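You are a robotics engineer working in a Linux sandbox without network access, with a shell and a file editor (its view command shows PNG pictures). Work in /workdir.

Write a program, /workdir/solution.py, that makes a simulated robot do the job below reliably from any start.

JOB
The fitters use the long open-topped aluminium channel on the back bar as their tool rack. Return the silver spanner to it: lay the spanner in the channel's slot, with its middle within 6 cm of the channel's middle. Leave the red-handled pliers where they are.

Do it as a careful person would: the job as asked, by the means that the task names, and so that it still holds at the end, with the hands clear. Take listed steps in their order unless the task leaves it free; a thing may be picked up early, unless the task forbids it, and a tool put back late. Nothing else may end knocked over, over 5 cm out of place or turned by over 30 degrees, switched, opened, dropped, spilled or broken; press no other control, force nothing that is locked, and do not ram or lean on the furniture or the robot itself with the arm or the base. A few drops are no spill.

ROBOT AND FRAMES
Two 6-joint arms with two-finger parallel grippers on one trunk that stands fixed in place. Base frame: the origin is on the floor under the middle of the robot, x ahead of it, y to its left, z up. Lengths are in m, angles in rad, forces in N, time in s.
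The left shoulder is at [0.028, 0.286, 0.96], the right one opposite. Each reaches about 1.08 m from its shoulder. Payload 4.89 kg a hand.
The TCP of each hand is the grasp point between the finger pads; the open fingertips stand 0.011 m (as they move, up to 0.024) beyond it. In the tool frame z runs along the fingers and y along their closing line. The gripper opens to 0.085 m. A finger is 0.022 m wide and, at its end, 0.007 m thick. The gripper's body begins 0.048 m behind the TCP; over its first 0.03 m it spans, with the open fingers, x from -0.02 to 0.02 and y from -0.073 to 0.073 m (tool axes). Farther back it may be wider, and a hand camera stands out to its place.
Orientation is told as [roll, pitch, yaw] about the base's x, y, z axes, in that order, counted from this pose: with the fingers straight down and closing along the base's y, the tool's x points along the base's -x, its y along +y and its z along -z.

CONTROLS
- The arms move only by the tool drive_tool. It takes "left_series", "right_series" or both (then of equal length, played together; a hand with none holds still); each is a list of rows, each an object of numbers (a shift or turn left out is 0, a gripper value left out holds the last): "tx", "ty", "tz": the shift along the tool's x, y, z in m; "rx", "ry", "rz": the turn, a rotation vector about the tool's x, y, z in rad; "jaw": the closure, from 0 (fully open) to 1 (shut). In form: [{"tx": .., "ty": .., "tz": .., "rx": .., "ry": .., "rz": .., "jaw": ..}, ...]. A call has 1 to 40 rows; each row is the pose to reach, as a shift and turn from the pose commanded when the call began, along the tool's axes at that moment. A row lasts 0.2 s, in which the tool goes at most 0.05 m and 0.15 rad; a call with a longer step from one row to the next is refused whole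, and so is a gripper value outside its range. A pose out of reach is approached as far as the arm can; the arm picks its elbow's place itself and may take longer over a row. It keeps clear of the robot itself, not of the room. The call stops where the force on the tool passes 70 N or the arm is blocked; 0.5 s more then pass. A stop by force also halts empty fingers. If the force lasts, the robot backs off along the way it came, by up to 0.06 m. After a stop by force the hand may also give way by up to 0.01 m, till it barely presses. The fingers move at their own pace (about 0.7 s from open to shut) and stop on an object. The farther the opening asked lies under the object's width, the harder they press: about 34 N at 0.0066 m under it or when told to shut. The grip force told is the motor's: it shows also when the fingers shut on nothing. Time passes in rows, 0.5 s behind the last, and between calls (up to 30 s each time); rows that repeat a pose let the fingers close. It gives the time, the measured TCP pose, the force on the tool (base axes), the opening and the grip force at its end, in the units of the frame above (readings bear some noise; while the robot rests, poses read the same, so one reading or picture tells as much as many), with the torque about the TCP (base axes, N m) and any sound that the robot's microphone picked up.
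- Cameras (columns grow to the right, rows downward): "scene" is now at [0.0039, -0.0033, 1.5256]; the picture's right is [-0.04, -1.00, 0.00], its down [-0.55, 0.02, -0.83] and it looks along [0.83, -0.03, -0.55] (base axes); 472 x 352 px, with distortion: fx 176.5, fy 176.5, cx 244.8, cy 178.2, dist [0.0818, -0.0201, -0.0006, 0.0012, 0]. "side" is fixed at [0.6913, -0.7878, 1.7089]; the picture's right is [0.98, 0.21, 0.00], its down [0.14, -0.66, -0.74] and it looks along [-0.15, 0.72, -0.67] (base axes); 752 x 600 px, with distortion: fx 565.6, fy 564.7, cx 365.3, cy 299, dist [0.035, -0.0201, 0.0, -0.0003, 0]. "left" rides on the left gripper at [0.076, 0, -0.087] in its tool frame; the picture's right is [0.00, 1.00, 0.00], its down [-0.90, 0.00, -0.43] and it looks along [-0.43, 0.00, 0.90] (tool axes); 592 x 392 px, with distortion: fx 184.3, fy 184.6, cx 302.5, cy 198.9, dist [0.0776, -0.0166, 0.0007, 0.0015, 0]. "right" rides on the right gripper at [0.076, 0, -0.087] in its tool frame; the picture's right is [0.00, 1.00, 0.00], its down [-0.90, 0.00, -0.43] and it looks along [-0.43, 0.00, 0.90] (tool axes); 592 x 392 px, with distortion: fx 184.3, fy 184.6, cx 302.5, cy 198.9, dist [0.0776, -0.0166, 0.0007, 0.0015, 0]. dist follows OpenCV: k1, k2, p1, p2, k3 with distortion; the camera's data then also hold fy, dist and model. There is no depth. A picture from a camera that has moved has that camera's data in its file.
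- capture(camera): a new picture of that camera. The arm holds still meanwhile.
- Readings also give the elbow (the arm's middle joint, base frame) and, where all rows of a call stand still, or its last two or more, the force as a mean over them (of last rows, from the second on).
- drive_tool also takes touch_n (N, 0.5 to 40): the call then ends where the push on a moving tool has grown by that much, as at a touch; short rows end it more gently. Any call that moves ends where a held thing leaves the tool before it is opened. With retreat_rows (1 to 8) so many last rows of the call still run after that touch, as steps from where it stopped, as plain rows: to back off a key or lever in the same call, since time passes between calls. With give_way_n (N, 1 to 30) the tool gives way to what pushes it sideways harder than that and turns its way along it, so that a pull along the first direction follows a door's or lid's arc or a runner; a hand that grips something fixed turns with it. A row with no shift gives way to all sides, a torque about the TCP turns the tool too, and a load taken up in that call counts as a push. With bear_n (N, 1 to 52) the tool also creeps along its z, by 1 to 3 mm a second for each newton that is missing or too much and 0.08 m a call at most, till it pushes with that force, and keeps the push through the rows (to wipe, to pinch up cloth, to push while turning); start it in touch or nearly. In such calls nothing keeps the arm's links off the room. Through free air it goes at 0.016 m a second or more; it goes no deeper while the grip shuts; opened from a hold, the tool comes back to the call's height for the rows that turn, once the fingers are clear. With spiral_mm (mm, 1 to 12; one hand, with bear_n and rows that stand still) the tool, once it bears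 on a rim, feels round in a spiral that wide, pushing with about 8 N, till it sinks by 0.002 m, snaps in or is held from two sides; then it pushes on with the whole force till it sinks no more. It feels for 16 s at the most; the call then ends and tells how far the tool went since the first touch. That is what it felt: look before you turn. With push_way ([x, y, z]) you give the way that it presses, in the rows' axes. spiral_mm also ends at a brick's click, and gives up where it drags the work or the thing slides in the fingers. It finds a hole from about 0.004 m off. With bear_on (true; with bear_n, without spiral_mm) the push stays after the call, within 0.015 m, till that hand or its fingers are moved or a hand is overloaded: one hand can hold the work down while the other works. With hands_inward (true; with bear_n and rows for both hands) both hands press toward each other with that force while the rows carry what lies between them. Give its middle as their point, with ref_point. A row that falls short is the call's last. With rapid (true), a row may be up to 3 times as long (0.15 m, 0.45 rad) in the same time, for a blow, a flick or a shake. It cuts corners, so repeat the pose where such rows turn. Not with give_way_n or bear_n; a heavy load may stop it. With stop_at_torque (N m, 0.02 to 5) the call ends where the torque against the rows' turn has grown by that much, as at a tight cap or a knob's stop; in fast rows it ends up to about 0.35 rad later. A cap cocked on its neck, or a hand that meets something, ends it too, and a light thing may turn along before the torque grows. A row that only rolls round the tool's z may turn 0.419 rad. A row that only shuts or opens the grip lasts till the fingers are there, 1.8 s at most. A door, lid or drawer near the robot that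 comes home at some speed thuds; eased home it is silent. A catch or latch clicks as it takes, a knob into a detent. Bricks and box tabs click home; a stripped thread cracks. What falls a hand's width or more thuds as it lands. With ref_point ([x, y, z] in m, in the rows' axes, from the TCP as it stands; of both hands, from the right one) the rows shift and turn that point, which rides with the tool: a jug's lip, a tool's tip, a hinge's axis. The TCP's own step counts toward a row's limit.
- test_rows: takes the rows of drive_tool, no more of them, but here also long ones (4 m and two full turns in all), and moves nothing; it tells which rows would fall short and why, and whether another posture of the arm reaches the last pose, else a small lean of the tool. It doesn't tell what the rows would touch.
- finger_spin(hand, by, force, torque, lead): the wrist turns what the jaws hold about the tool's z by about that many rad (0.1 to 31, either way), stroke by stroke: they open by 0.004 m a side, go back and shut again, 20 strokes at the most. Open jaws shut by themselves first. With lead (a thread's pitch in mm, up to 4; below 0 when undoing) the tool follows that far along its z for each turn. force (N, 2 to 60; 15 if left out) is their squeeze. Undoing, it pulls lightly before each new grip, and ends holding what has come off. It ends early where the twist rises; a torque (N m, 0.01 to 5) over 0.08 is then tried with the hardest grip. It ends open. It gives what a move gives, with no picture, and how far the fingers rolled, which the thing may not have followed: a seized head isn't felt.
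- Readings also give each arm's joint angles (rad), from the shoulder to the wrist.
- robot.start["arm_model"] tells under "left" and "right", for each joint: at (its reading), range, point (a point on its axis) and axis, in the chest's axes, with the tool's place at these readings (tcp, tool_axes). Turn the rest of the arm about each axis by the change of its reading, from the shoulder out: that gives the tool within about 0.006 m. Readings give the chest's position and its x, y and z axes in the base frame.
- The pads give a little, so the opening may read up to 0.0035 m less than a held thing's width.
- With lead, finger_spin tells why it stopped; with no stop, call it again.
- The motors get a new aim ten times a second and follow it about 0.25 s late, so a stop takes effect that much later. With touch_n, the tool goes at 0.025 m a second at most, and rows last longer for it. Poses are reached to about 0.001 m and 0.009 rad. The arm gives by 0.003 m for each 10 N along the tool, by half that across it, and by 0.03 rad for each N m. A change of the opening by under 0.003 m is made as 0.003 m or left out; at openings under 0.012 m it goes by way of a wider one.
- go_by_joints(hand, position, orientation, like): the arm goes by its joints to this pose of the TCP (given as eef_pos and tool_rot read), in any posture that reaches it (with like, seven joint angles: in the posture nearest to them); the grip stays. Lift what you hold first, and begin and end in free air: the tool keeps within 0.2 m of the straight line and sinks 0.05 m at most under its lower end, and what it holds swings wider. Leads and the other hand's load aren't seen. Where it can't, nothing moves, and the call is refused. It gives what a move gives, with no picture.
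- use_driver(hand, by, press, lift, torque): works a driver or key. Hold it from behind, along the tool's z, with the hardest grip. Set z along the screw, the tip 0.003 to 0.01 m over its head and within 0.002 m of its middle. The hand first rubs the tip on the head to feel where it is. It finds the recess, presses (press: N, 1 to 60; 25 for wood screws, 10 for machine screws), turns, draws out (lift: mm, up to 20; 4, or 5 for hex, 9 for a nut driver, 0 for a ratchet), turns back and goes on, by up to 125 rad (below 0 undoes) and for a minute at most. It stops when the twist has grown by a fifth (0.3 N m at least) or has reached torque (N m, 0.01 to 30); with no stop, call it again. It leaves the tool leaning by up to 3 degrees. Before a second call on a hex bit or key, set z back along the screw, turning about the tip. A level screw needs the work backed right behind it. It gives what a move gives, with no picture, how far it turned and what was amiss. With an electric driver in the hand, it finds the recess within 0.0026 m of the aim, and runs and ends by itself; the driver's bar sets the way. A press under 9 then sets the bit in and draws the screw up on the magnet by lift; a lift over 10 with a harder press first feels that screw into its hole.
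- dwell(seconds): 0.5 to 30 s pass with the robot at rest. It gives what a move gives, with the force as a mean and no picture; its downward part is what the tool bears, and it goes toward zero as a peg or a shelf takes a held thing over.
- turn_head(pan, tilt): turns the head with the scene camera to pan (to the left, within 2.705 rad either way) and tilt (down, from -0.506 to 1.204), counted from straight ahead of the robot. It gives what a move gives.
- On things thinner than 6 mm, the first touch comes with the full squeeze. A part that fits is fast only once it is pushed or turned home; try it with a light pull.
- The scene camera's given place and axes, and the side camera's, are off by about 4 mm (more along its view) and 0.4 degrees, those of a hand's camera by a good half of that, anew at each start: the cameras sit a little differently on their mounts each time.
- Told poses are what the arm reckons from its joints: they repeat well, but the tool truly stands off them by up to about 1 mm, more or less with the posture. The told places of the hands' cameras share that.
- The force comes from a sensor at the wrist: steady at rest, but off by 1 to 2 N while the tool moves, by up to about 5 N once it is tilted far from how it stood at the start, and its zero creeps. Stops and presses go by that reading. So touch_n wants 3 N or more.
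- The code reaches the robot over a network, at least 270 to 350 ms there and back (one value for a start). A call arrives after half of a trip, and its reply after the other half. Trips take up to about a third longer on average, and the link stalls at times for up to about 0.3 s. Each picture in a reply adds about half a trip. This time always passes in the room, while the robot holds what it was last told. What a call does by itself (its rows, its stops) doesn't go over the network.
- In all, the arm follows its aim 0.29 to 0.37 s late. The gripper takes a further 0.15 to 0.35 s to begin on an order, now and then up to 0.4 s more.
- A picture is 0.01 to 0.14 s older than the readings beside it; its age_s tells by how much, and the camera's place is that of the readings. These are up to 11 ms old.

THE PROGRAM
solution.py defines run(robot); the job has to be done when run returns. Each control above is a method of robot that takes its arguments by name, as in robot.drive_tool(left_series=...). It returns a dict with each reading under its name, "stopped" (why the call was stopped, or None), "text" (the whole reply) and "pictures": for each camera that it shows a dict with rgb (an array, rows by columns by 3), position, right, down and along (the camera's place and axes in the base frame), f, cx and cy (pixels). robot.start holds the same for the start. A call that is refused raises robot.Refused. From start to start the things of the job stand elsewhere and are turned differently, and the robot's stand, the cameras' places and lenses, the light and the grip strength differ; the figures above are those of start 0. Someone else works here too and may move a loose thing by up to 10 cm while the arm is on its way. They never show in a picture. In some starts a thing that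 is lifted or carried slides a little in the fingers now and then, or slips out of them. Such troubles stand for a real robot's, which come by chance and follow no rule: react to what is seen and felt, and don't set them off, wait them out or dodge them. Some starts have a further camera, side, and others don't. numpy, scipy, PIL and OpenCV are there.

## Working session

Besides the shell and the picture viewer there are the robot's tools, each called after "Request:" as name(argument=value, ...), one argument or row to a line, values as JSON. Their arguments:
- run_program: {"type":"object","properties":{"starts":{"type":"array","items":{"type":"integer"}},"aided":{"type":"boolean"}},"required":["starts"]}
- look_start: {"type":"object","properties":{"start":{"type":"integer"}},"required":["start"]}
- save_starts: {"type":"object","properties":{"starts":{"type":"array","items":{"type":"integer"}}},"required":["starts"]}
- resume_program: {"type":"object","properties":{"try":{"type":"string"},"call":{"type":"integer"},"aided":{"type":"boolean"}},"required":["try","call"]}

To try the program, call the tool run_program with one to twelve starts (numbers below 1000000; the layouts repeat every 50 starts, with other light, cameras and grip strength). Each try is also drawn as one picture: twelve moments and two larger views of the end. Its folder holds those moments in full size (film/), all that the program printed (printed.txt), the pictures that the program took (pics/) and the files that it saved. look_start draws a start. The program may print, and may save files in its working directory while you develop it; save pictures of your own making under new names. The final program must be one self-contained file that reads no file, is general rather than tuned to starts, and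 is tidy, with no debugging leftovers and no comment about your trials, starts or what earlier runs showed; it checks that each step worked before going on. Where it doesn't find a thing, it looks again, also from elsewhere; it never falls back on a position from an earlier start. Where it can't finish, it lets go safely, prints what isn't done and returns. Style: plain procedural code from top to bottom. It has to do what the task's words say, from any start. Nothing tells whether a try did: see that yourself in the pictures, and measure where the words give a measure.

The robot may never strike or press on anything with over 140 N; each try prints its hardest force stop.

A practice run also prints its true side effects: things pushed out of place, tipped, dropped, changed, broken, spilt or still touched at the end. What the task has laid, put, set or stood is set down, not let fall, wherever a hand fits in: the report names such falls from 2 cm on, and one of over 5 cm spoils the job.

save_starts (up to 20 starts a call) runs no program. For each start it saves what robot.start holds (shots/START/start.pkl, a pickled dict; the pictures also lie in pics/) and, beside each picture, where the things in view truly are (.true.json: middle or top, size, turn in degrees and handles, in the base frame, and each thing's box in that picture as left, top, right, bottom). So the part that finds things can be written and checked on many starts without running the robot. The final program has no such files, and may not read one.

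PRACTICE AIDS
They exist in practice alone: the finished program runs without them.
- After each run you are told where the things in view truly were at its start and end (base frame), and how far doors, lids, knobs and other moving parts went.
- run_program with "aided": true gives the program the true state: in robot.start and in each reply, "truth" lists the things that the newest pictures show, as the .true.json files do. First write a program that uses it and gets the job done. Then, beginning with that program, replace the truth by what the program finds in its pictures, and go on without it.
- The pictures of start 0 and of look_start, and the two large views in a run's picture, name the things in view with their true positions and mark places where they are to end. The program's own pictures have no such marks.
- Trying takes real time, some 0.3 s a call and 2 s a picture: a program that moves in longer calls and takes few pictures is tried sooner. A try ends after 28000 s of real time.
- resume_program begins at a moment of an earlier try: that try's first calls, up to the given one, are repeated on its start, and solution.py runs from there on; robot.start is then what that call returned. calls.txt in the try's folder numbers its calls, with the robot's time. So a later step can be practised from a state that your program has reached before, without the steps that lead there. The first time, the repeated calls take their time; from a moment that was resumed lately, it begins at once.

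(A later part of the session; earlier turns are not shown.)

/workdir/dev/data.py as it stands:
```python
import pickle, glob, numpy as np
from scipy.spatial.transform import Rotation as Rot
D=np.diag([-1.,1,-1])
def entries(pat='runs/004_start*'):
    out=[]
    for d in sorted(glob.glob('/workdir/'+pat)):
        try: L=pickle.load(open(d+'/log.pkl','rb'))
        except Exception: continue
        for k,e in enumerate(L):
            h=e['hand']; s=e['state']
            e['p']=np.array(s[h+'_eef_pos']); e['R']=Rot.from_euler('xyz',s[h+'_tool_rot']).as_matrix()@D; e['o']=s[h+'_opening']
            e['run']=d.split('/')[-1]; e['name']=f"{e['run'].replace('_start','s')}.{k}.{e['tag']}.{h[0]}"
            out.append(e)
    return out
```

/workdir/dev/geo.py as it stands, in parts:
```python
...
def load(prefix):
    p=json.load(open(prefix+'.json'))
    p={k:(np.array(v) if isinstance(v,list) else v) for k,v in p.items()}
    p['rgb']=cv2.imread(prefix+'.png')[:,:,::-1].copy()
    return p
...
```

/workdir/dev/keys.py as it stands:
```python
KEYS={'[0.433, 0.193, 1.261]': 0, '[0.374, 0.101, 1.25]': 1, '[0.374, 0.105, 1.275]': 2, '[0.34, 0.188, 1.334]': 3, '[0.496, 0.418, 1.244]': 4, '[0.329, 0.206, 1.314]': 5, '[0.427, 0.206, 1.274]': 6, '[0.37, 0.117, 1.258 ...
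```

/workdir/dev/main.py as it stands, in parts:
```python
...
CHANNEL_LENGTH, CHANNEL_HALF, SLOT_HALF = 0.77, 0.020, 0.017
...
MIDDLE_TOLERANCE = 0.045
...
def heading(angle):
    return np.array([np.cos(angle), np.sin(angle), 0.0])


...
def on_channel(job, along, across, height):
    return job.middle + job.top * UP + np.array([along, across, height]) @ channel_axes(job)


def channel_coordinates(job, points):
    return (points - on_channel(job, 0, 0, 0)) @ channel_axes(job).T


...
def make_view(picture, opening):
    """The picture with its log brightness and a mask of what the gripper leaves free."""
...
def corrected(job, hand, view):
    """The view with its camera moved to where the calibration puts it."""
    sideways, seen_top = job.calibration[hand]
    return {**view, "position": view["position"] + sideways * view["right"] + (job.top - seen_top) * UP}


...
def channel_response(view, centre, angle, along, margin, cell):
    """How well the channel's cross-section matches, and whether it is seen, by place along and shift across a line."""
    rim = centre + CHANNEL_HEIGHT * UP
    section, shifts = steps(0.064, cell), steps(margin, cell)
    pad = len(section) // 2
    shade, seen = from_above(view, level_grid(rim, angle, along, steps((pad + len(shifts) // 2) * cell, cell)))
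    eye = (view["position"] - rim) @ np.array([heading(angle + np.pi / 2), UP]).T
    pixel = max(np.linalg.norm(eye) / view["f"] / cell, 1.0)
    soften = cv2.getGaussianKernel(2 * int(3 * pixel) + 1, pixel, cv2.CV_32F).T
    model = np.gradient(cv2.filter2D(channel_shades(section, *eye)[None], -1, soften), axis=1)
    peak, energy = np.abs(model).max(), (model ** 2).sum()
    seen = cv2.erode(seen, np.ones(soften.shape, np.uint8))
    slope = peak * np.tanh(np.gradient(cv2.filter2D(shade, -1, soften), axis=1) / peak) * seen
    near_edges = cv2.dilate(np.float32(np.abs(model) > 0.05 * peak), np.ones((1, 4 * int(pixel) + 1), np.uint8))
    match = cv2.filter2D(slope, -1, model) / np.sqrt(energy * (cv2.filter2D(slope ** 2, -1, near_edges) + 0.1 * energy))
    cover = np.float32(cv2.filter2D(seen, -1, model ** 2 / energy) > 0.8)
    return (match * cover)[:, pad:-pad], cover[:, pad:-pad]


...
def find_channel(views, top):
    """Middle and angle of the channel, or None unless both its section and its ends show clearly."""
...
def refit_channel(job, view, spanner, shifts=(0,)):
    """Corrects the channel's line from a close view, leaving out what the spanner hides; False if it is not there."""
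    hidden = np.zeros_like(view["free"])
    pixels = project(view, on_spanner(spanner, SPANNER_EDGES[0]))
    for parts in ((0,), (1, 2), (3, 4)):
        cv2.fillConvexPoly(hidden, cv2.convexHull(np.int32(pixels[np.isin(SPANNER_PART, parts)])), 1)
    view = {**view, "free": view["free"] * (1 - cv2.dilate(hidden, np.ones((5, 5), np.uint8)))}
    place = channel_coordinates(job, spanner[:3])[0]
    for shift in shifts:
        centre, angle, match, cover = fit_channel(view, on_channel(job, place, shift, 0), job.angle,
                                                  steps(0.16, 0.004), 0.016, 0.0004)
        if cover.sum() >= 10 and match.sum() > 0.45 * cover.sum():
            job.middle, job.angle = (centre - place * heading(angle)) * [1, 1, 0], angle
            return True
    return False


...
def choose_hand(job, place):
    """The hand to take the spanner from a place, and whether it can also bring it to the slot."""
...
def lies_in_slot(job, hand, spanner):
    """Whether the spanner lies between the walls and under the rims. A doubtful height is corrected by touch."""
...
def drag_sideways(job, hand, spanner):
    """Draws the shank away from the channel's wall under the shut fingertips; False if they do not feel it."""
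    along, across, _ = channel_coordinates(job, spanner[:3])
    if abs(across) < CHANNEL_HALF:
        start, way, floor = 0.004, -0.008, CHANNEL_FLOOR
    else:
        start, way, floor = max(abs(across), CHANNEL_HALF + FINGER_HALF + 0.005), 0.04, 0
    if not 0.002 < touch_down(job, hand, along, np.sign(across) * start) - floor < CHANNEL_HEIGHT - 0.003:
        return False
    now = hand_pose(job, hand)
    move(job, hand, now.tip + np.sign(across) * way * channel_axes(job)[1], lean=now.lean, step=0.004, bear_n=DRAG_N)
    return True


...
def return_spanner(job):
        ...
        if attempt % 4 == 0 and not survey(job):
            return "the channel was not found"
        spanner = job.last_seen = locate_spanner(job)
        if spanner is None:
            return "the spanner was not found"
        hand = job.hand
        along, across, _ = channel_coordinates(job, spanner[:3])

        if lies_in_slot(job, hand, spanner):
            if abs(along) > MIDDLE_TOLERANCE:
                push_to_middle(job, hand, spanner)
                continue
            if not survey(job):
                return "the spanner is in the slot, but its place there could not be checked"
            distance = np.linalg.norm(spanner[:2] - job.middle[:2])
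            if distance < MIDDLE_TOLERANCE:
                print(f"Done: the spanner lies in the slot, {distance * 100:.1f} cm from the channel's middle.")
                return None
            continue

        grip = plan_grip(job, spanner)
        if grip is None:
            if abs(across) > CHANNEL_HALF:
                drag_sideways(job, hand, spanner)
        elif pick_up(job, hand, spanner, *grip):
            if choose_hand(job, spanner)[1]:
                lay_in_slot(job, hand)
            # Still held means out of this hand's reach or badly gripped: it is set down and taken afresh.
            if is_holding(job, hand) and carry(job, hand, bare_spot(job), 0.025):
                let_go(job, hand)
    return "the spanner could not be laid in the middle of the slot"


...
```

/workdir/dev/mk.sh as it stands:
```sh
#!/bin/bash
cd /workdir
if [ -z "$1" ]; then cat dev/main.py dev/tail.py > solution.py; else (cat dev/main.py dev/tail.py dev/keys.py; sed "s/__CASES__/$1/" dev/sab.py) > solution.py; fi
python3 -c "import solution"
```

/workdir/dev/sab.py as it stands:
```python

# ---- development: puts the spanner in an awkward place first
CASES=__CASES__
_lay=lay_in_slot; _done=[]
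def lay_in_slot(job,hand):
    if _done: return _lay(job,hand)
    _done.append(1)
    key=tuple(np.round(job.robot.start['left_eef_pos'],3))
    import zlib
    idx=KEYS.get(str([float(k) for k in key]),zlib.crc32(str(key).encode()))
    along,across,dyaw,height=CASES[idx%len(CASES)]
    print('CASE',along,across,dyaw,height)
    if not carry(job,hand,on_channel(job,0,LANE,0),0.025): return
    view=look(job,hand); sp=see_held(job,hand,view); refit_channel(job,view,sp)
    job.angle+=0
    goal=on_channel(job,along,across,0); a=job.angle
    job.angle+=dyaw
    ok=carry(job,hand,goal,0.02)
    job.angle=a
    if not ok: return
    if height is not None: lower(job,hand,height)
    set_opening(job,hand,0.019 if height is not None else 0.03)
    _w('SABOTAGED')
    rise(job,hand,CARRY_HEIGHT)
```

View /workdir/view/r.png

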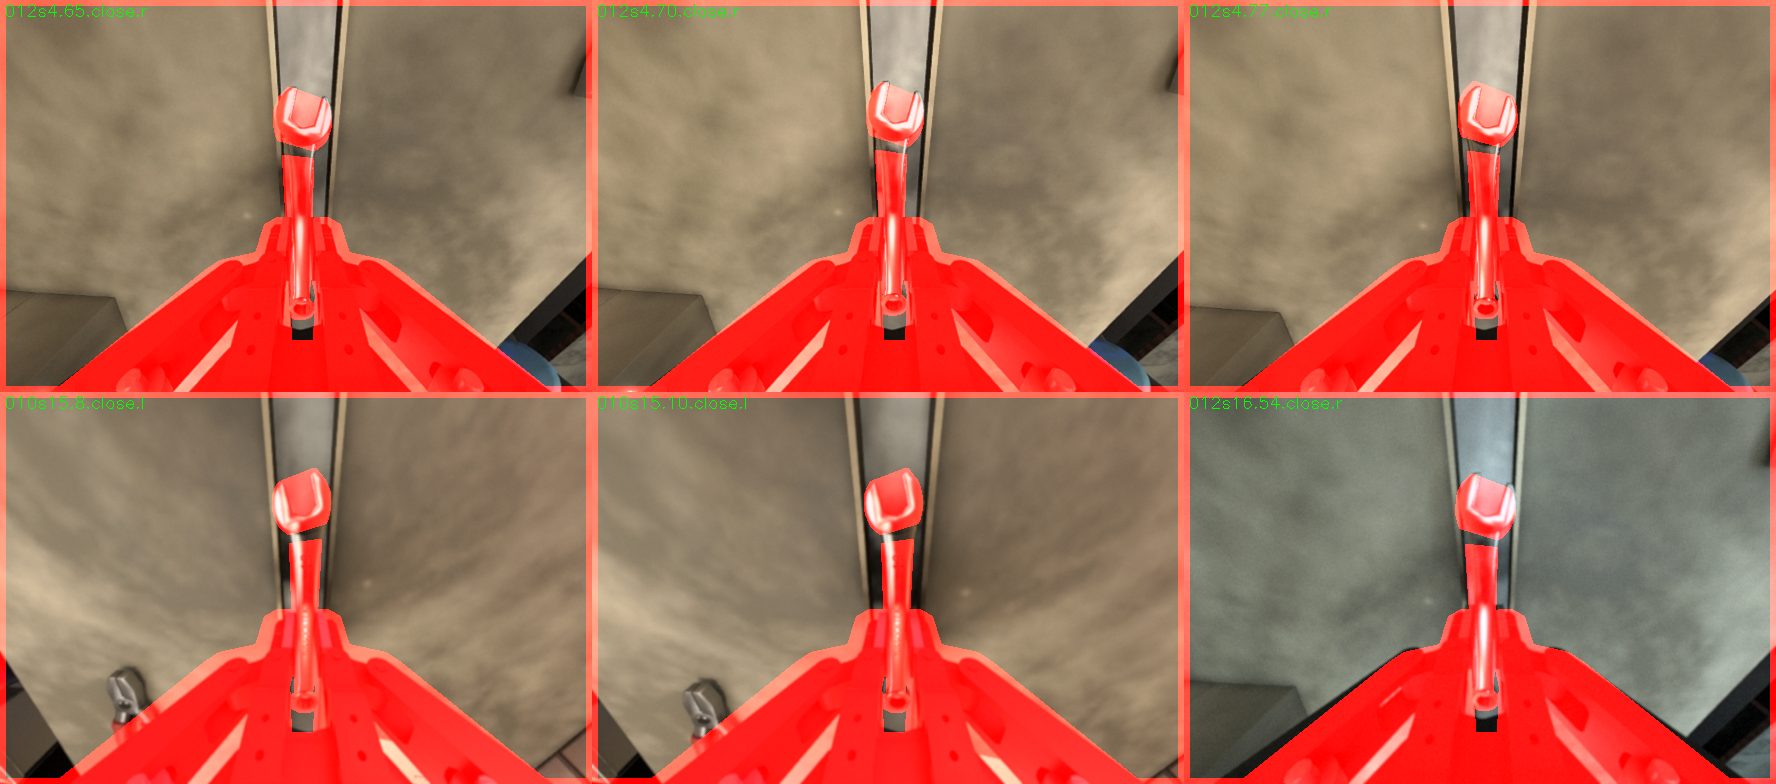

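```bash
cd /workdir; cat > dev/t13.py <<'EOF'
import sys; sys.path.insert(0,'/workdir/dev')
from t10 import *
def work(d):
    E=entries(d)
    cal=[e for e in E if e['cal']][0]
    job=SimpleNamespace(calibration=cal['cal'],top=cal['top'])
    views=[corrected(job,e['hand'],make_view(e['pic'],e['o'])) for e in E[:4]]
    f=main.find_channel(views,job.top)
    t=E[3]['truth']['aluminium channel']['centre']
    if f is None: return [9,9,9]
    return [(f[0]-t)@heading(f[1]),(f[0]-t)@heading(f[1]+np.pi/2),np.degrees(f[1])]
if __name__=='__main__':
    ds=[d[9:] for p in sys.argv[1:] for d in sorted(glob.glob('/workdir/runs/'+p))]
    with Pool(2) as P: R=np.array(P.map(work,ds))
    print(len(R),R.min(0),R.max(0),R.mean(0),R.std(0))
EOF
python3 dev/t13.py '009_*' '010_*' '011_*'
sed -i "s/model \*\* 2 \/ energy) > 0.8)/model ** 2 \/ energy) > 0.55)/; s/if cover.sum() >= 10 and/if cover.sum() >= 6 and/" dev/main.py
python3 dev/t13.py '009_*' '010_*' '011_*'
```

```text
36 [-0.003  -0.002  97.8965] [ 0.0054  0.0073 98.6379] [ 0.0005  0.0012 98.3506] [0.0021 0.0023 0.1887]
36 [-0.003  -0.0018 97.9196] [ 0.0074  0.0082 98.6265] [ 0.0009  0.0013 98.3471] [0.0027 0.0024 0.1884]
```

```bash
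cd /workdir; grep CASE runs/008_start*/printed.txt runs/007_start*/printed.txt; grep -n -B6 -A6 SABOTAGED runs/008_start14/trace.txt | cut -c1-200; grep -n "capture" runs/008_start14/calls.txt | sed -n 12,16p
```

```text
runs/008_start10/printed.txt:CASE 0 0.033 0 0.0
runs/008_start11/printed.txt:CASE 0 0.008 0.06 None
runs/008_start14/printed.txt:CASE 0 -0.008 0.08 None
runs/008_start15/printed.txt:CASE 0 -0.024 0 None
runs/008_start17/printed.txt:CASE 0 0.02 0.5 None
runs/008_start18/printed.txt:CASE -0.13 0.145 -0.14 None
runs/008_start2/printed.txt:CASE 0.12 0 0 0.01
runs/008_start3/printed.txt:CASE -0.1 0.0 0 0.01
runs/008_start6/printed.txt:CASE 0 -0.035 0 None
runs/008_start9/printed.txt:CASE -0.06 0.185 1.2 None
runs/007_start11/printed.txt:CASE 0 0.018 0 None
runs/007_start12/printed.txt:CASE 0 0.0 0.25 None
runs/007_start16/printed.txt:CASE 0 0.035 0 None
runs/007_start2/printed.txt:CASE 0.12 0 0 0.01
runs/007_start5/printed.txt:CASE 0 0.027 0 None
runs/007_start6/printed.txt:CASE 0 0.01 0 None
runs/007_start7/printed.txt:CASE 0 0.03 0.2 None
runs/007_start9/printed.txt:CASE 0 0.022 0 None
61-move(left, [ 0.6249 -0.0762  1.066 ], 7.9991, [-0.002  -0.0003 -0.    ]) -> True | t 71.7 tip [ 0.6241 -0.0762  1.0667] open 0.0133 F [0.4, 0.9, -0.4] 
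62-PIC 13 left TRUE [0.625, -0.078, 1.067] -81.0 tilt 1
63-see_held(left) -> [ 0.6252 -0.0782  1.069  -1.4224  0.002  -0.005 ] grip [ 0.0021 -0.0008 -0.0023][ 1.     -0.0052  0.002 ]
64-refit_channel([ 0.6252 -0.0782  1.069  -1.4224  0.002  -0.005 ]) -> True [ 0.7254 -0.0616  0.    ] 98.39 top 1.0300
65-move(left, [ 0.7321 -0.0585  1.066 ], 8.0751, [-0.0019 -0.0004 -0.    ]) -> True | t 74.6 tip [ 0.7322 -0.0587  1.0669] open 0.0133 F [-0.2, 1.0, -0.6] 
66-set_opening(left, 0.0300) -> None | t 76.6 tip [ 0.7321 -0.0586  1.0668] open 0.0296 F [-0.6, 1.2, 0.2] 
67:SABOTAGED
68-move(left, [ 0.7334 -0.0605  1.117 ], 1.7962) -> True | t 78.5 tip [ 0.7329 -0.0603  1.1172] open 0.0847 F [0.1, 0.5, -0.8] 
69-PIC 14 left TRUE [0.729, -0.062, 1.045] -85.0 tilt 90
70-find_spanner([ 0.7334 -0.0605  1.0693 -1.3454 -0.005   0.002 ], 0.1500, (0.0040, 0.0160, 0.0280)) -> (([ 0.733  -0.0428  1.0403  1.7211  0.0191  0.    ], 0.2060), ([ 0.7245 -0.0447  1.0251  4.727  
71-inspect([ 0.7334 -0.0605  1.0693 -1.3454 -0.005   0.002 ]) -> None 
72-move(left, [0.52 0.3  1.25], 0.0000, [ 0.   -0.17  0.  ], 0.0850) -> True | t 84.4 tip [0.5204 0.2997 1.2503] open 0.0847 F [-0.1, 1.1, -0.9] 
73-move(right, [ 0.52 -0.3   1.25], 0.0000, [ 0.   -0.17  0.  ], 0.0850) -> True | t 87.1 tip [ 0.5196 -0.2994  1.2501] open 0.0851 F [-0.2, 0.0, 0.1] 
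28:28 58.2 s capture
31:31 63.3 s capture
35:35 72.0 s capture
39:39 78.9 s capture
42:42 87.4 s capture
```

```bash
cd /workdir; python3 - <<'EOF'
import pickle
s=pickle.load(open('shots/14/start.pkl','rb'))
import numpy as np, json
def conv(x):
    if isinstance(x,dict): return {k:conv(v) for k,v in x.items()}
    if isinstance(x,np.ndarray): return x.tolist()
    return x
open('dev/resume.py','w').write('''
# ---- development: resumes with the spanner last seen over the slot
_AM=%r
_loc=locate_spanner; _first=[]
def locate_spanner(job):
    if not _first:
        _first.append(1); job.last_seen=np.r_[on_channel(job,0,0,0.036),job.angle,0,0]
    return _loc(job)
_run2=run
def run(robot):
    robot.start.setdefault('arm_model',_AM)
    _run2(robot)
'''%conv(s['arm_model']))
EOF
cat dev/main.py dev/tail.py dev/resume.py > solution.py; python3 -c "import solution"
```

```text
(no output)
```

Request:
resume_program(
  try="008_start14",
  call=38,
  aided=true,
)

```text
start 14: the program ran to its end; ended at 211 s after 56 calls; force stops 0; side effects: none; picture: runs/013_start14/film.png
truly, at the start (base frame, m): spanner middle [0.574, 0.248, 1.034], turned -75.0 degrees; aluminium channel middle [0.725, -0.06, 1.042], turned 8.0 degrees; pliers middle [0.568, -0.249, 1.038], turned 90.0 degrees; face mask middle [0.742, 0.463, 1.031], its own corners [[0.661, 0.402, 1.031], [0.833, 0.426, 1.031], [0.824, 0.52, 1.031], [0.652, 0.495, 1.032]], 100% lying open
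truly, at the end (base frame, m): spanner middle [0.725, -0.062, 1.037], turned -81.0 degrees; aluminium channel middle [0.725, -0.06, 1.042], turned 8.0 degrees; pliers middle [0.568, -0.249, 1.038], turned 90.0 degrees; face mask middle [0.742, 0.463, 1.031], its own corners [[0.661, 0.402, 1.031], [0.833, 0.426, 1.031], [0.824, 0.52, 1.031], [0.652, 0.495, 1.032]], 100% lying open
Done: the spanner lies in the slot, 0.2 cm from the channel's middle.
pics 18 picks 0 slips 0 cpu 20
```

```bash
cd /workdir; grep -v "^find_spanner" runs/013_start14/trace.txt | sed -n '12,70p' | cut -c1-190
```

```text
camera_offset() -> -0.0009 
camera_offset() -> -0.0012 
camera_offset() -> -0.0012 
find_channel((., ., . ..), 1.0324) -> ([ 0.7239 -0.0599  1.0324], 1.7182) 
move(left, [0.4    0.58   1.2524], 0.0000) -> True | t 98.3 tip [0.4003 0.5795 1.2525] open 0.0851 F [0.1, 0.3, -0.6] 
move(right, [ 0.7239 -0.0599  1.1194], 4.8598) -> True | t 102.2 tip [ 0.7238 -0.0602  1.118 ] open 0.0851 F [0.7, -0.2, -0.3] 
PIC 4 right TRUE [0.729, -0.062, 1.045] -85.0 tilt 90
inspect([ 0.7239 -0.0599  1.0684  1.7182  0.      0.    ]) -> None 
move(right, [ 0.7041 -0.0628  1.1194], 4.8598) -> True | t 105.6 tip [ 0.704  -0.0632  1.1197] open 0.0851 F [-0.2, 0.4, 0.0] 
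PIC 5 right TRUE [0.729, -0.062, 1.045] -85.0 tilt 90
refit_channel([ 0.7041 -0.0628  1.0504  1.7182  0.      1.5708], (0, -0.0200, 0.0200)) -> True [ 0.7239 -0.0599  0.    ] 98.44 top 1.0324
find_standing(0.0000) -> ([ 0.7249 -0.0607  1.0504  1.6582  0.      1.5708], 0.6632) 
move(right, [ 0.728  -0.0603  1.1194], 0.1474) -> True | t 110.0 tip [ 0.7276 -0.0605  1.1197] open 0.0 F [0.1, 0.2, -0.1] 
move(right, [ 0.728  -0.0603  1.0784], 0.1474) -> True | t 111.5 tip [ 0.7274 -0.06    1.0782] open 0.0 F [0.2, 0.4, 0.5] 
move(right, [ 0.7274 -0.06    1.0324]) -> False | t 114.8 tip [ 0.728  -0.0598  1.0517] open 0.0 F [0.1, 0.5, 0.6] stopped in row 12 (right hand): the force on the tool changed by as much as
touch_down(right, -0.0010, -0.0040) -> 0.0193 
move(right, [ 0.7201 -0.061   1.0517]) -> True | t 116.2 tip [ 0.7193 -0.0607  1.0516] open 0.0 F [-1.2, 0.1, 9.0] 
drag_sideways(right, [ 0.7249 -0.0607  1.0504  1.6582  0.      1.5708]) -> True 
tip_over() -> True 
move(right, [ 0.7193 -0.0607  1.0684]) -> True | t 117.5 tip [ 0.7202 -0.0609  1.0637] open 0.0 F [0.2, 0.0, -0.7] 
move(right, [ 0.7249 -0.0607  1.1194], 4.7998) -> True | t 121.2 tip [ 0.7251 -0.0606  1.1195] open 0.0851 F [0.3, 0.3, -0.1] 
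PIC 6 right TRUE [0.722, -0.062, 1.045] -86.0 tilt 123
move(right, [ 0.715  -0.0612  1.1194], 7.8677) -> True | t 130.4 tip [ 0.7155 -0.0619  1.1194] open 0.0851 F [0.7, 0.0, 0.1] 
PIC 7 right TRUE [0.722, -0.062, 1.045] -86.0 tilt 123
move(right, [ 0.7289 -0.0448  1.1194], 4.8652) -> True | t 139.4 tip [ 0.7284 -0.0453  1.1199] open 0.0851 F [0.1, 0.0, 0.1] 
PIC 8 right TRUE [0.722, -0.062, 1.045] -86.0 tilt 123
move(right, [ 0.7161 -0.058   1.1194], 7.8431) -> True | t 148.3 tip [ 0.7159 -0.0586  1.1193] open 0.0851 F [0.3, 0.2, -0.2] 
PIC 9 right TRUE [0.722, -0.062, 1.045] -86.0 tilt 123
move(right, [ 0.7318 -0.0648  1.1194], 4.8616) -> True | t 157.1 tip [ 0.7312 -0.0652  1.1195] open 0.0851 F [0.1, 0.2, -0.3] 
PIC 10 right TRUE [0.722, -0.062, 1.045] -86.0 tilt 123
inspect([ 0.7249 -0.0607  1.0504  1.6582  0.      1.5708]) -> None 
move(right, [ 0.7042 -0.0638  1.1194], 4.8598) -> True | t 160.6 tip [ 0.7049 -0.0636  1.1181] open 0.0851 F [0.4, 0.2, -0.8] 
PIC 11 right TRUE [0.722, -0.062, 1.045] -86.0 tilt 123
refit_channel([ 0.7042 -0.0638  1.0504  1.7182  0.      1.5708], (0, -0.0200, 0.0200)) -> True [ 0.7239 -0.0599  0.    ] 98.44 top 1.0324
find_standing(-0.0010) -> ([ 0.721  -0.0613  1.0504  1.6382  0.      1.5708], 0.7356) 
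move(right, [ 0.72   -0.0614  1.1194], 0.1474) -> True | t 165.0 tip [ 0.7199 -0.0618  1.1207] open 0.0 F [-0.5, 0.1, 0.1] 
move(right, [ 0.72   -0.0614  1.0784], 0.1474) -> True | t 166.5 tip [ 0.7198 -0.0608  1.079 ] open 0.0 F [0.3, -0.3, 0.3] 
move(right, [ 0.7198 -0.0608  1.0324]) -> False | t 169.8 tip [ 0.7201 -0.0606  1.0513] open 0.0 F [0.4, 0.2, 0.1] stopped in row 12 (right hand): the force on the tool changed by as much as
touch_down(right, -0.0010, 0.0040) -> 0.0189 
move(right, [ 0.728  -0.0594  1.0513]) -> True | t 171.1 tip [ 0.7276 -0.06    1.0442] open 0.0 F [0.4, 0.1, 0.3] 
drag_sideways(right, [ 0.721  -0.0613  1.0504  1.6382  0.      1.5708]) -> True 
tip_over() -> True 
move(right, [ 0.7276 -0.06    1.0684]) -> True | t 172.7 tip [ 0.7277 -0.06    1.0683] open 0.0 F [0.0, 0.0, -0.5] 
move(right, [ 0.721  -0.0613  1.1194], 4.7798) -> True | t 176.4 tip [ 0.7213 -0.0604  1.1199] open 0.0851 F [0.1, -0.1, -0.1] 
PIC 12 right TRUE [0.725, -0.062, 1.037] -81.0 tilt 179
move(right, [ 0.7248 -0.0614  1.1194], 8.0354) -> True | t 186.2 tip [ 0.725  -0.0615  1.1192] open 0.0851 F [0.3, 0.1, -0.2] 
PIC 13 right TRUE [0.725, -0.062, 1.037] -81.0 tilt 179
refit_channel([ 0.7249 -0.0621  1.0496  4.8892 -0.0258  3.1416], (0, -0.0200, 0.0200)) -> True [ 0.7242 -0.0598  0.    ] 98.44 top 1.0324
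inspect([ 0.721  -0.0613  1.0504  1.6382  0.      1.5708]) -> [ 0.7249 -0.0621  1.0496  4.8892 -0.0258  3.1416] 
move(right, [ 0.7324 -0.115   1.1194], 0.1474) -> True | t 191.8 tip [ 0.7327 -0.115   1.1191] open 0.0 F [0.2, 0.3, -0.2] 
move(right, [ 0.7324 -0.115   1.0784], 0.1474) -> True | t 193.4 tip [ 0.7321 -0.115   1.0789] open 0.0 F [0.1, 0.2, 0.4] 
move(right, [ 0.7321 -0.115   1.0324]) -> False | t 197.5 tip [ 0.7325 -0.1152  1.039 ] open 0.0 F [0.0, 0.1, 1.0] stopped in row 16 (right hand): the force on the tool changed by as much as
touch_down(right, -0.0558, 0) -> 0.0066 
move(right, [ 0.7325 -0.1152  1.1194]) -> True | t 199.8 tip [ 0.7321 -0.1154  1.1186] open 0.0 F [0.0, -0.3, 0.0] 
lies_in_slot(right, [ 0.7249 -0.0621  1.0336  4.8892 -0.0258  3.1416]) -> True 
move(right, [ 0.52 -0.3   1.25], 0.0000, [ 0.   -0.17  0.  ], 0.0850) -> True | t 202.3 tip [ 0.5199 -0.3003  1.2487] open 0.0847 F [0.2, -0.3, -0.1] 
move(left, [0.52 0.3  1.25], 0.0000, [ 0.   -0.17  0.  ], 0.0850) -> True | t 204.9 tip [0.5195 0.2996 1.2499] open 0.0851 F [-0.7, 1.1, -0.4] 
PIC 14 right TRUE [0.725, -0.062, 1.037] -81.0 tilt 179
PIC 15 left TRUE [0.725, -0.062, 1.037] -81.0 tilt 179
```

```bash
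cd /workdir; python3 - <<'EOF'
s=open('dev/main.py').read()
a='''        if grip is None:
            if abs(across) > CHANNEL_HALF:
                drag_sideways(job, hand, spanner)
'''
b='''        if grip is None:
            drag_sideways(job, hand, spanner)
'''
assert a in s
s=s.replace(a,b)
a="        along, across, _ = channel_coordinates(job, spanner[:3])\n\n        if lies_in_slot(job, hand, spanner):\n            if abs(along) > MIDDLE_TOLERANCE:"
b="\n        if lies_in_slot(job, hand, spanner):\n            if abs(channel_coordinates(job, spanner[:3])[0]) > MIDDLE_TOLERANCE:"
assert a in s
s=s.replace(a,b)
open('dev/main.py','w').write(s)
EOF
cat > dev/t14.py <<'EOF'
import sys; sys.path.insert(0,'/workdir/dev')
from main import *
import pickle, json, glob
for k in range(20):
    s=pickle.load(open(f'shots/{k}/start.pkl','rb'))
    T={}
    for f in glob.glob(f'shots/{k}/pics/*.true.json'):
        j=json.load(open(f))
        for t in (j if isinstance(j,list) else j.get('things',[])): T[t['name']]=t
    c=T['aluminium channel']['centre']; p=np.array(T['spanner']['centre'])
    job=SimpleNamespace(readings=s,hand=None,top=1.03,middle=np.array(c)*[1,1,0],angle=np.radians(98.3))
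    rng=np.random.default_rng(0)
    n=0
    for _ in range(200):
        q=p+heading(rng.uniform(0,6.3))*rng.uniform(0.05,0.1)
        n+=not choose_hand(job,q)[1]
    print(k,c,p,choose_hand(job,p),'relay after move %d%%'%(n/2))
EOF
python3 dev/t14.py
```

```text
0 [0.675, -0.11, 1.042] [0.554 0.243 1.034] ('right', True) relay after move 0%
1 [0.675, -0.16, 1.042] [ 0.54  -0.059  1.034] ('right', True) relay after move 0%
2 [0.675, -0.06, 1.042] [ 0.531 -0.058  1.034] ('right', True) relay after move 0%
3 [0.675, -0.11, 1.042] [0.539 0.131 1.034] ('right', True) relay after move 0%
4 [0.675, -0.06, 1.042] [0.52  0.311 1.034] ('left', True) relay after move 0%
5 [0.675, -0.06, 1.042] [0.496 0.273 1.034] ('left', True) relay after move 0%
6 [0.825, -0.16, 1.042] [0.583 0.139 1.034] ('right', True) relay after move 3%
7 [0.875, -0.21, 1.042] [0.675 0.162 1.034] ('right', True) relay after move 42%
8 [0.725, -0.06, 1.042] [0.578 0.238 1.034] ('right', True) relay after move 0%
9 [0.675, -0.11, 1.042] [ 0.528 -0.069  1.034] ('right', True) relay after move 0%
10 [0.725, -0.16, 1.042] [ 0.532 -0.062  1.034] ('right', True) relay after move 0%
11 [0.675, -0.06, 1.042] [0.472 0.283 1.034] ('left', True) relay after move 0%
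12 [0.725, -0.16, 1.042] [0.533 0.138 1.034] ('right', True) relay after move 0%
13 [0.675, -0.11, 1.042] [0.44  0.044 1.034] ('right', True) relay after move 0%
14 [0.725, -0.06, 1.042] [0.574 0.248 1.034] ('left', True) relay after move 0%
15 [0.725, -0.06, 1.042] [0.497 0.336 1.034] ('left', True) relay after move 0%
16 [0.675, -0.16, 1.042] [0.545 0.171 1.034] ('right', True) relay after move 0%
17 [0.675, -0.11, 1.042] [0.485 0.128 1.034] ('right', True) relay after move 0%
18 [0.675, -0.16, 1.042] [ 0.5   -0.068  1.034] ('right', True) relay after move 0%
19 [0.675, -0.11, 1.042] [ 0.528 -0.114  1.034] ('right', True) relay after move 0%
```

```bash
cd /workdir; cat > dev/relay.py <<'EOF'

# ---- development: forces the relay between the hands
_choose=choose_hand
def choose_hand(job,place):
    if channel_coordinates(job,place[:3])[0]*np.sign(heading(job.angle)[1])>0.28: return 'left',False
    return _choose(job,place)
EOF
cat dev/main.py dev/tail.py dev/relay.py > solution.py; python3 -c "import solution"
```

```text
(no output)
```

Request:
run_program(
  starts=[7,57,107,6,16],
  aided=true,
)

```text
start 7: the program ran to its end; ended at 105 s after 52 calls; force stops 0; side effects: none; picture: runs/014_start7/film.png
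truly, at the start (base frame, m): spanner middle [0.675, 0.162, 1.034], turned 82.0 degrees; aluminium channel middle [0.875, -0.21, 1.042], turned 8.0 degrees
truly, at the end (base frame, m): spanner middle [0.874, -0.207, 1.037], turned 99.0 degrees; aluminium channel middle [0.875, -0.21, 1.042], turned 8.0 degrees; pliers middle [0.718, -0.399, 1.038], turned 90.0 degrees
Done: the spanner lies in the slot, 0.0 cm from the channel's middle.
pics 19 picks 2 slips 0 cpu 20

start 57: the program ran to its end; ended at 133 s after 58 calls; force stops 0; side effects: none; picture: runs/014_start57/film.png
truly, at the start (base frame, m): spanner middle [0.675, 0.162, 1.034], turned 82.0 degrees; aluminium channel middle [0.875, -0.21, 1.042], turned 8.0 degrees
truly, at the end (base frame, m): spanner middle [0.878, -0.209, 1.037], turned 99.0 degrees; aluminium channel middle [0.875, -0.21, 1.042], turned 8.0 degrees; pliers middle [0.718, -0.399, 1.038], turned 90.0 degrees
Done: the spanner lies in the slot, 1.4 cm from the channel's middle.
pics 21 picks 2 slips 0 cpu 24

start 107: the program ran to its end; ended at 115 s after 57 calls; force stops 0; side effects: none; picture: runs/014_start107/film.png
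truly, at the start (base frame, m): spanner middle [0.675, 0.162, 1.034], turned 82.0 degrees; aluminium channel middle [0.875, -0.21, 1.042], turned 8.0 degrees
truly, at the end (base frame, m): spanner middle [0.875, -0.207, 1.037], turned 98.0 degrees; aluminium channel middle [0.875, -0.21, 1.042], turned 8.0 degrees; pliers middle [0.718, -0.399, 1.038], turned 90.0 degrees
Done: the spanner lies in the slot, 0.6 cm from the channel's middle.
pics 21 picks 2 slips 0 cpu 22

start 6: the program ran to its end; ended at 89 s after 43 calls; force stops 0; side effects: none; picture: runs/014_start6/film.png
truly, at the start (base frame, m): spanner middle [0.583, 0.139, 1.034], turned 110.0 degrees; aluminium channel middle [0.825, -0.16, 1.042], turned 8.0 degrees; pliers middle [0.668, -0.349, 1.038], turned 90.0 degrees
truly, at the end (base frame, m): spanner middle [0.824, -0.154, 1.037], turned 99.0 degrees; aluminium channel middle [0.825, -0.16, 1.042], turned 8.0 degrees; pliers middle [0.668, -0.349, 1.038], turned 90.0 degrees
Done: the spanner lies in the slot, 0.4 cm from the channel's middle.
pics 18 picks 2 slips 0 cpu 20

start 16: the program ran to its end; ended at 106 s after 55 calls; force stops 0; side effects: none; picture: runs/014_start16/film.png
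truly, at the start (base frame, m): spanner middle [0.545, 0.171, 1.034], turned -71.0 degrees; aluminium channel middle [0.675, -0.16, 1.042], turned 8.0 degrees; pliers middle [0.518, -0.349, 1.038], turned 90.0 degrees
truly, at the end (base frame, m): spanner middle [0.675, -0.156, 1.037], turned -82.0 degrees; aluminium channel middle [0.675, -0.16, 1.042], turned 8.0 degrees; pliers middle [0.518, -0.349, 1.038], turned 90.0 degrees; face mask middle [0.692, 0.363, 1.031], its own corners [[0.611, 0.302, 1.031], [0.783, 0.326, 1.031], [0.774, 0.42, 1.031], [0.602, 0.395, 1.032]], 100% lying open
Done: the spanner lies in the slot, 0.5 cm from the channel's middle.
pics 21 picks 3 slips 0 cpu 24
```

```bash
cd /workdir; dev/mk.sh "[(0,0.008,0.06,None),(-0.06,0.185,1.2,None),(0,-0.008,0.08,None),(0,0.013,0,None),(0,-0.014,0,None),(0,-0.022,0.03,None),(0.03,0.016,0.12,None),(0,0.004,0.15,None)]"
```

```text
(no output)
```

Request:
run_program(
  starts=[8,9,17,2,18,3,19,12,13,6,7,15],
  aided=true,
)

```text
start 8: the program ran to its end; ended at 137 s after 66 calls; force stops 0; side effects: none; picture: runs/015_start8/film.png
truly, at the start (base frame, m): spanner middle [0.578, 0.238, 1.034], turned 71.0 degrees; aluminium channel middle [0.725, -0.06, 1.042], turned 8.0 degrees; pliers middle [0.568, -0.249, 1.038], turned 90.0 degrees
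truly, at the end (base frame, m): spanner middle [0.724, -0.057, 1.037], turned 98.0 degrees; aluminium channel middle [0.725, -0.06, 1.042], turned 8.0 degrees; pliers middle [0.568, -0.249, 1.038], turned 90.0 degrees
CASE 0 0.008 0.06 None
Done: the spanner lies in the slot, 0.1 cm from the channel's middle.
pics 23 picks 2 slips 1 cpu 26

start 9: the program ran to its end; ended at 109 s after 59 calls; force stops 0; side effects: none; picture: runs/015_start9/film.png
truly, at the start (base frame, m): spanner middle [0.528, -0.069, 1.034], turned 81.0 degrees; aluminium channel middle [0.675, -0.11, 1.042], turned 8.0 degrees; pliers middle [0.518, -0.299, 1.038], turned 90.0 degrees; face mask middle [0.692, 0.413, 1.031], its own corners [[0.611, 0.352, 1.031], [0.783, 0.376, 1.031], [0.774, 0.47, 1.031], [0.602, 0.445, 1.032]], 100% lying open
truly, at the end (base frame, m): spanner middle [0.676, -0.11, 1.037], turned 99.0 degrees; aluminium channel middle [0.675, -0.11, 1.042], turned 8.0 degrees; pliers middle [0.518, -0.305, 1.038], turned 91.0 degrees; face mask middle [0.692, 0.413, 1.031], its own corners [[0.611, 0.352, 1.031], [0.783, 0.376, 1.031], [0.774, 0.47, 1.031], [0.602, 0.445, 1.032]], 100% lying open
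CASE -0.06 0.185 1.2 None
Done: the spanner lies in the slot, 0.5 cm from the channel's middle.
pics 22 picks 3 slips 0 cpu 20

start 17: the program ran to its end; ended at 115 s after 65 calls; force stops 0; side effects: none; picture: runs/015_start17/film.png
truly, at the start (base frame, m): spanner middle [0.485, 0.128, 1.034], turned -96.0 degrees; aluminium channel middle [0.675, -0.11, 1.042], turned 8.0 degrees; pliers middle [0.518, -0.299, 1.038], turned 90.0 degrees
truly, at the end (base frame, m): spanner middle [0.677, -0.108, 1.037], turned -82.0 degrees; aluminium channel middle [0.676, -0.11, 1.042], turned 8.0 degrees; pliers middle [0.517, -0.301, 1.038], turned 90.0 degrees; face mask middle [0.692, 0.413, 1.031], its own corners [[0.611, 0.352, 1.031], [0.783, 0.376, 1.031], [0.774, 0.47, 1.031], [0.602, 0.445, 1.032]], 100% lying open
CASE -0.06 0.185 1.2 None
Done: the spanner lies in the slot, 0.4 cm from the channel's middle.
pics 25 picks 3 slips 0 cpu 21

start 2: the program ran to its end; ended at 80 s after 36 calls; force stops 0; side effects: none; picture: runs/015_start2/film.png
truly, at the start (base frame, m): spanner middle [0.531, -0.058, 1.034], turned -92.0 degrees; aluminium channel middle [0.675, -0.06, 1.042], turned 8.0 degrees; pliers middle [0.518, -0.249, 1.038], turned 90.0 degrees; drawing sheet middle [0.85, -0.4, 1.03], its own corners [[0.93, -0.553, 1.03], [0.968, -0.275, 1.031], [0.77, -0.247, 1.031], [0.732, -0.525, 1.03]], 100% lying open
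truly, at the end (base frame, m): spanner middle [0.673, -0.056, 1.037], turned -80.0 degrees; aluminium channel middle [0.675, -0.06, 1.042], turned 8.0 degrees; pliers middle [0.518, -0.249, 1.038], turned 90.0 degrees; face mask middle [0.692, 0.463, 1.031], its own corners [[0.611, 0.402, 1.031], [0.783, 0.426, 1.031], [0.774, 0.52, 1.031], [0.602, 0.495, 1.032]], 100% lying open
CASE 0 -0.008 0.08 None
Done: the spanner lies in the slot, 0.3 cm from the channel's middle.
pics 13 picks 1 slips 0 cpu 22

start 18: the program ran to its end; ended at 66 s after 32 calls; force stops 0; side effects: none; picture: runs/015_start18/film.png
truly, at the start (base frame, m): spanner middle [0.5, -0.068, 1.034], turned -46.0 degrees; aluminium channel middle [0.675, -0.16, 1.042], turned 8.0 degrees; pliers middle [0.518, -0.349, 1.038], turned 90.0 degrees
truly, at the end (base frame, m): spanner middle [0.678, -0.154, 1.037], turned -84.0 degrees; aluminium channel middle [0.675, -0.16, 1.042], turned 8.0 degrees; pliers middle [0.518, -0.349, 1.038], turned 90.0 degrees; face mask middle [0.692, 0.363, 1.031], its own corners [[0.611, 0.302, 1.031], [0.783, 0.326, 1.031], [0.774, 0.42, 1.031], [0.602, 0.395, 1.032]], 100% lying open
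CASE 0 -0.008 0.08 None
Done: the spanner lies in the slot, 0.5 cm from the channel's middle.
pics 13 picks 1 slips 0 cpu 17

start 3: the program ran to its end; ended at 82 s after 36 calls; force stops 0; side effects: none; picture: runs/015_start3/film.png
truly, at the start (base frame, m): spanner middle [0.539, 0.131, 1.034], turned 114.0 degrees; aluminium channel middle [0.675, -0.11, 1.042], turned 8.0 degrees; pliers middle [0.518, -0.299, 1.038], turned 90.0 degrees
truly, at the end (base frame, m): spanner middle [0.678, -0.112, 1.037], turned 102.0 degrees; aluminium channel middle [0.675, -0.11, 1.042], turned 8.0 degrees; pliers middle [0.518, -0.299, 1.038], turned 90.0 degrees; face mask middle [0.692, 0.413, 1.031], its own corners [[0.611, 0.352, 1.031], [0.783, 0.376, 1.031], [0.774, 0.47, 1.031], [0.602, 0.445, 1.032]], 100% lying open
CASE 0 0.013 0 None
Done: the spanner lies in the slot, 0.4 cm from the channel's middle.
pics 13 picks 1 slips 0 cpu 21

start 19: the program ran to its end; ended at 100 s after 51 calls; force stops 0; side effects: none; picture: runs/015_start19/film.png
truly, at the start (base frame, m): spanner middle [0.528, -0.114, 1.034], turned 113.0 degrees; aluminium channel middle [0.675, -0.11, 1.042], turned 8.0 degrees; pliers middle [0.518, -0.299, 1.038], turned 90.0 degrees
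truly, at the end (base frame, m): spanner middle [0.678, -0.106, 1.037], turned 102.0 degrees; aluminium channel middle [0.676, -0.11, 1.042], turned 8.0 degrees; pliers middle [0.518, -0.299, 1.038], turned 90.0 degrees; face mask middle [0.692, 0.413, 1.031], its own corners [[0.611, 0.352, 1.031], [0.783, 0.376, 1.031], [0.774, 0.47, 1.031], [0.602, 0.445, 1.032]], 100% lying open
CASE 0 0.013 0 None
Done: the spanner lies in the slot, 0.3 cm from the channel's middle.
pics 19 picks 3 slips 1 cpu 20

start 12: the program ran to its end; ended at 94 s after 42 calls; force stops 0; side effects: none; picture: runs/015_start12/film.png
truly, at the start (base frame, m): spanner middle [0.533, 0.138, 1.034], turned 111.0 degrees; aluminium channel middle [0.725, -0.16, 1.042], turned 8.0 degrees; pliers middle [0.568, -0.349, 1.038], turned 90.0 degrees
truly, at the end (base frame, m): spanner middle [0.723, -0.163, 1.037], turned 96.0 degrees; aluminium channel middle [0.725, -0.16, 1.042], turned 8.0 degrees; pliers middle [0.568, -0.349, 1.038], turned 90.0 degrees; face mask middle [0.742, 0.363, 1.031], its own corners [[0.661, 0.302, 1.031], [0.833, 0.326, 1.031], [0.824, 0.42, 1.031], [0.652, 0.395, 1.032]], 100% lying open
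CASE 0 -0.014 0 None
Done: the spanner lies in the slot, 0.2 cm from the channel's middle.
pics 16 picks 2 slips 0 cpu 26

start 13: the program ran to its end; ended at 112 s after 55 calls; force stops 0; side effects: none; picture: runs/015_start13/film.png
truly, at the start (base frame, m): spanner middle [0.44, 0.044, 1.034], turned -96.0 degrees; aluminium channel middle [0.675, -0.11, 1.042], turned 8.0 degrees; pliers middle [0.518, -0.299, 1.038], turned 90.0 degrees
truly, at the end (base frame, m): spanner middle [0.679, -0.108, 1.037], turned -85.0 degrees; aluminium channel middle [0.676, -0.11, 1.042], turned 8.0 degrees; pliers middle [0.518, -0.299, 1.038], turned 90.0 degrees; face mask middle [0.692, 0.413, 1.031], its own corners [[0.611, 0.352, 1.031], [0.783, 0.376, 1.031], [0.774, 0.47, 1.031], [0.602, 0.445, 1.032]], 100% lying open
CASE 0 -0.022 0.03 None
Done: the spanner lies in the slot, 0.6 cm from the channel's middle.
pics 20 picks 2 slips 0 cpu 21

start 6: the program ran to its end; ended at 79 s after 38 calls; force stops 0; side effects: none; picture: runs/015_start6/film.png
truly, at the start (base frame, m): spanner middle [0.583, 0.139, 1.034], turned 110.0 degrees; aluminium channel middle [0.825, -0.16, 1.042], turned 8.0 degrees; pliers middle [0.668, -0.349, 1.038], turned 90.0 degrees
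truly, at the end (base frame, m): spanner middle [0.82, -0.126, 1.037], turned 99.0 degrees; aluminium channel middle [0.825, -0.16, 1.042], turned 8.0 degrees; pliers middle [0.668, -0.349, 1.038], turned 90.0 degrees
CASE 0.03 0.016 0.12 None
Done: the spanner lies in the slot, 3.2 cm from the channel's middle.
pics 16 picks 2 slips 0 cpu 21

start 7: the program ran to its end; ended at 123 s after 61 calls; force stops 0; side effects: none; picture: runs/015_start7/film.png
truly, at the start (base frame, m): spanner middle [0.675, 0.162, 1.034], turned 82.0 degrees; aluminium channel middle [0.875, -0.21, 1.042], turned 8.0 degrees
truly, at the end (base frame, m): spanner middle [0.872, -0.207, 1.037], turned 96.0 degrees; aluminium channel middle [0.875, -0.21, 1.042], turned 8.0 degrees; pliers middle [0.718, -0.399, 1.038], turned 90.0 degrees
CASE 0 0.004 0.15 None
Done: the spanner lies in the slot, 0.1 cm from the channel's middle.
pics 20 picks 1 slips 0 cpu 24

start 15: the program ran to its end; ended at 78 s after 38 calls; force stops 0; side effects: none; picture: runs/015_start15/film.png
truly, at the start (base frame, m): spanner middle [0.497, 0.336, 1.034], turned 94.0 degrees; aluminium channel middle [0.725, -0.06, 1.042], turned 8.0 degrees; pliers middle [0.568, -0.249, 1.038], turned 90.0 degrees; face mask middle [0.742, 0.463, 1.031], its own corners [[0.661, 0.402, 1.031], [0.833, 0.426, 1.031], [0.824, 0.52, 1.031], [0.652, 0.495, 1.032]], 100% lying open
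truly, at the end (base frame, m): spanner middle [0.722, -0.057, 1.037], turned 98.0 degrees; aluminium channel middle [0.725, -0.06, 1.042], turned 8.0 degrees; pliers middle [0.568, -0.249, 1.038], turned 90.0 degrees; face mask middle [0.742, 0.463, 1.031], its own corners [[0.661, 0.402, 1.031], [0.833, 0.426, 1.031], [0.824, 0.52, 1.031], [0.652, 0.495, 1.032]], 100% lying open
CASE 0 0.004 0.15 None
Done: the spanner lies in the slot, 0.3 cm from the channel's middle.
pics 16 picks 2 slips 0 cpu 23
```

```bash
cd /workdir; grep "^move\|^slot\|^set_open" runs/014_start7/trace.txt | tail -n 22 | cut -c1-170; (cat dev/main.py dev/tail.py; echo "FULL_STRETCH -= 0.045") > solution.py; python3 -c "import solution"
```

```text
move(left, [ 0.7063 -0.0852  1.1174]) -> True | t 52.4 tip [ 0.7063 -0.0847  1.1168] open 0.0287 F [-0.1, 0.3, -0.2] 
move(left, [0.4    0.58   1.2504], 0.0000) -> True | t 57.2 tip [0.4013 0.5801 1.2478] open 0.0851 F [-0.2, -0.9, 0.0] 
move(right, [ 0.7056 -0.0855  1.1174], 4.8710) -> True | t 61.9 tip [ 0.7054 -0.0872  1.1177] open 0.0851 F [0.3, -0.2, 0.0] 
move(right, [ 0.7059 -0.0858  1.0701], 4.8638) -> True | t 66.3 tip [ 0.7062 -0.0853  1.0688] open 0.0287 F [-0.5, 0.5, -0.5] 
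move(right, [ 0.7062 -0.0858  1.0617], 4.8618, [0. 0. 0.]) -> True | t 68.0 tip [ 0.7061 -0.0849  1.0613] open 0.0287 F [-0.5, -0.5, -0.3] 
move(right, [ 0.7061 -0.0849  1.0164]) -> False | t 71.3 tip [ 0.7063 -0.0847  1.0305] open 0.0287 F [-0.9, -0.3, 0.9] stopped in row 13 (right hand): the force on the to
set_opening(right, 0) -> None | t 73.9 tip [ 0.7065 -0.0846  1.0311] open 0.0136 F [0.4, -0.1, 2.0] 
move(right, [ 0.7063 -0.0847  1.0665]) -> True | t 75.6 tip [ 0.7056 -0.0848  1.0658] open 0.0136 F [-1.0, -0.2, -0.6] 
move(right, [ 0.7773 -0.226   1.0665], 4.8556, [ 0.005   0.0008 -0.    ]) -> True | t 77.8 tip [ 0.778  -0.2268  1.0659] open 0.0136 F [-0.6, 0.7, -0.1] 
move(right, [ 0.8771 -0.2096  1.0665], 4.8571, [ 0.0125 -0.0487 -0.    ]) -> True | t 80.8 tip [ 0.877  -0.2091  1.0657] open 0.0136 F [-0.1, -0.2, -0.1] 
slot_misses(right) -> [0.0005 0.0023] 
move(right, [ 0.8752 -0.2068  1.0665], 4.8524, [ 0.0116 -0.0438 -0.    ]) -> True | t 82.6 tip [ 0.8755 -0.207   1.0673] open 0.0136 F [0.6, -0.3, -0.8] 
slot_misses(right) -> [0.0007 0.0003] 
move(right, [ 0.8755 -0.207   1.0435]) -> False | t 85.7 tip [ 0.8748 -0.2072  1.0499] open 0.0136 F [-0.3, -0.6, 0.1] stopped in row 8 (right hand): the force on the too
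slot_misses(right) -> [0.0013 0.0001] 
set_opening(right, 0.0178) -> None | t 88.5 tip [ 0.8748 -0.2072  1.05  ] open 0.0175 F [0.1, -0.6, 0.6] 
move(right, [ 0.8748 -0.2072  1.0665]) -> True | t 89.8 tip [ 0.8748 -0.207   1.0662] open 0.0175 F [-0.3, -1.0, 0.4] 
move(right, [ 0.8757 -0.2114  1.1175], 4.8526) -> True | t 91.6 tip [ 0.8756 -0.2113  1.1182] open 0.0847 F [-0.4, -0.8, 0.1] 
move(right, [ 0.52 -0.3   1.25], 0.0000, [ 0.   -0.17  0.  ], 0.0850) -> True | t 97.5 tip [ 0.5206 -0.2999  1.2508] open 0.0847 F [-0.6, -0.5, -0.2] 
move(left, [0.52 0.3  1.25], 0.0000, [ 0.   -0.17  0.  ], 0.0850) -> True | t 100.0 tip [0.5192 0.2992 1.2499] open 0.0851 F [-0.3, 0.2, 0.1] 
move(right, [ 0.52 -0.16  1.25], 0.0000, [ 0.   -0.17  0.  ], 0.0850) -> True | t 102.6 tip [ 0.5194 -0.16    1.25  ] open 0.0847 F [-0.7, -0.5, -0.5] 
move(left, [0.52 0.16 1.25], 0.0000, [ 0.   -0.17  0.  ], 0.0850) -> True | t 104.4 tip [0.5198 0.1597 1.2507] open 0.0851 F [-0.2, 0.1, -0.2] 
```

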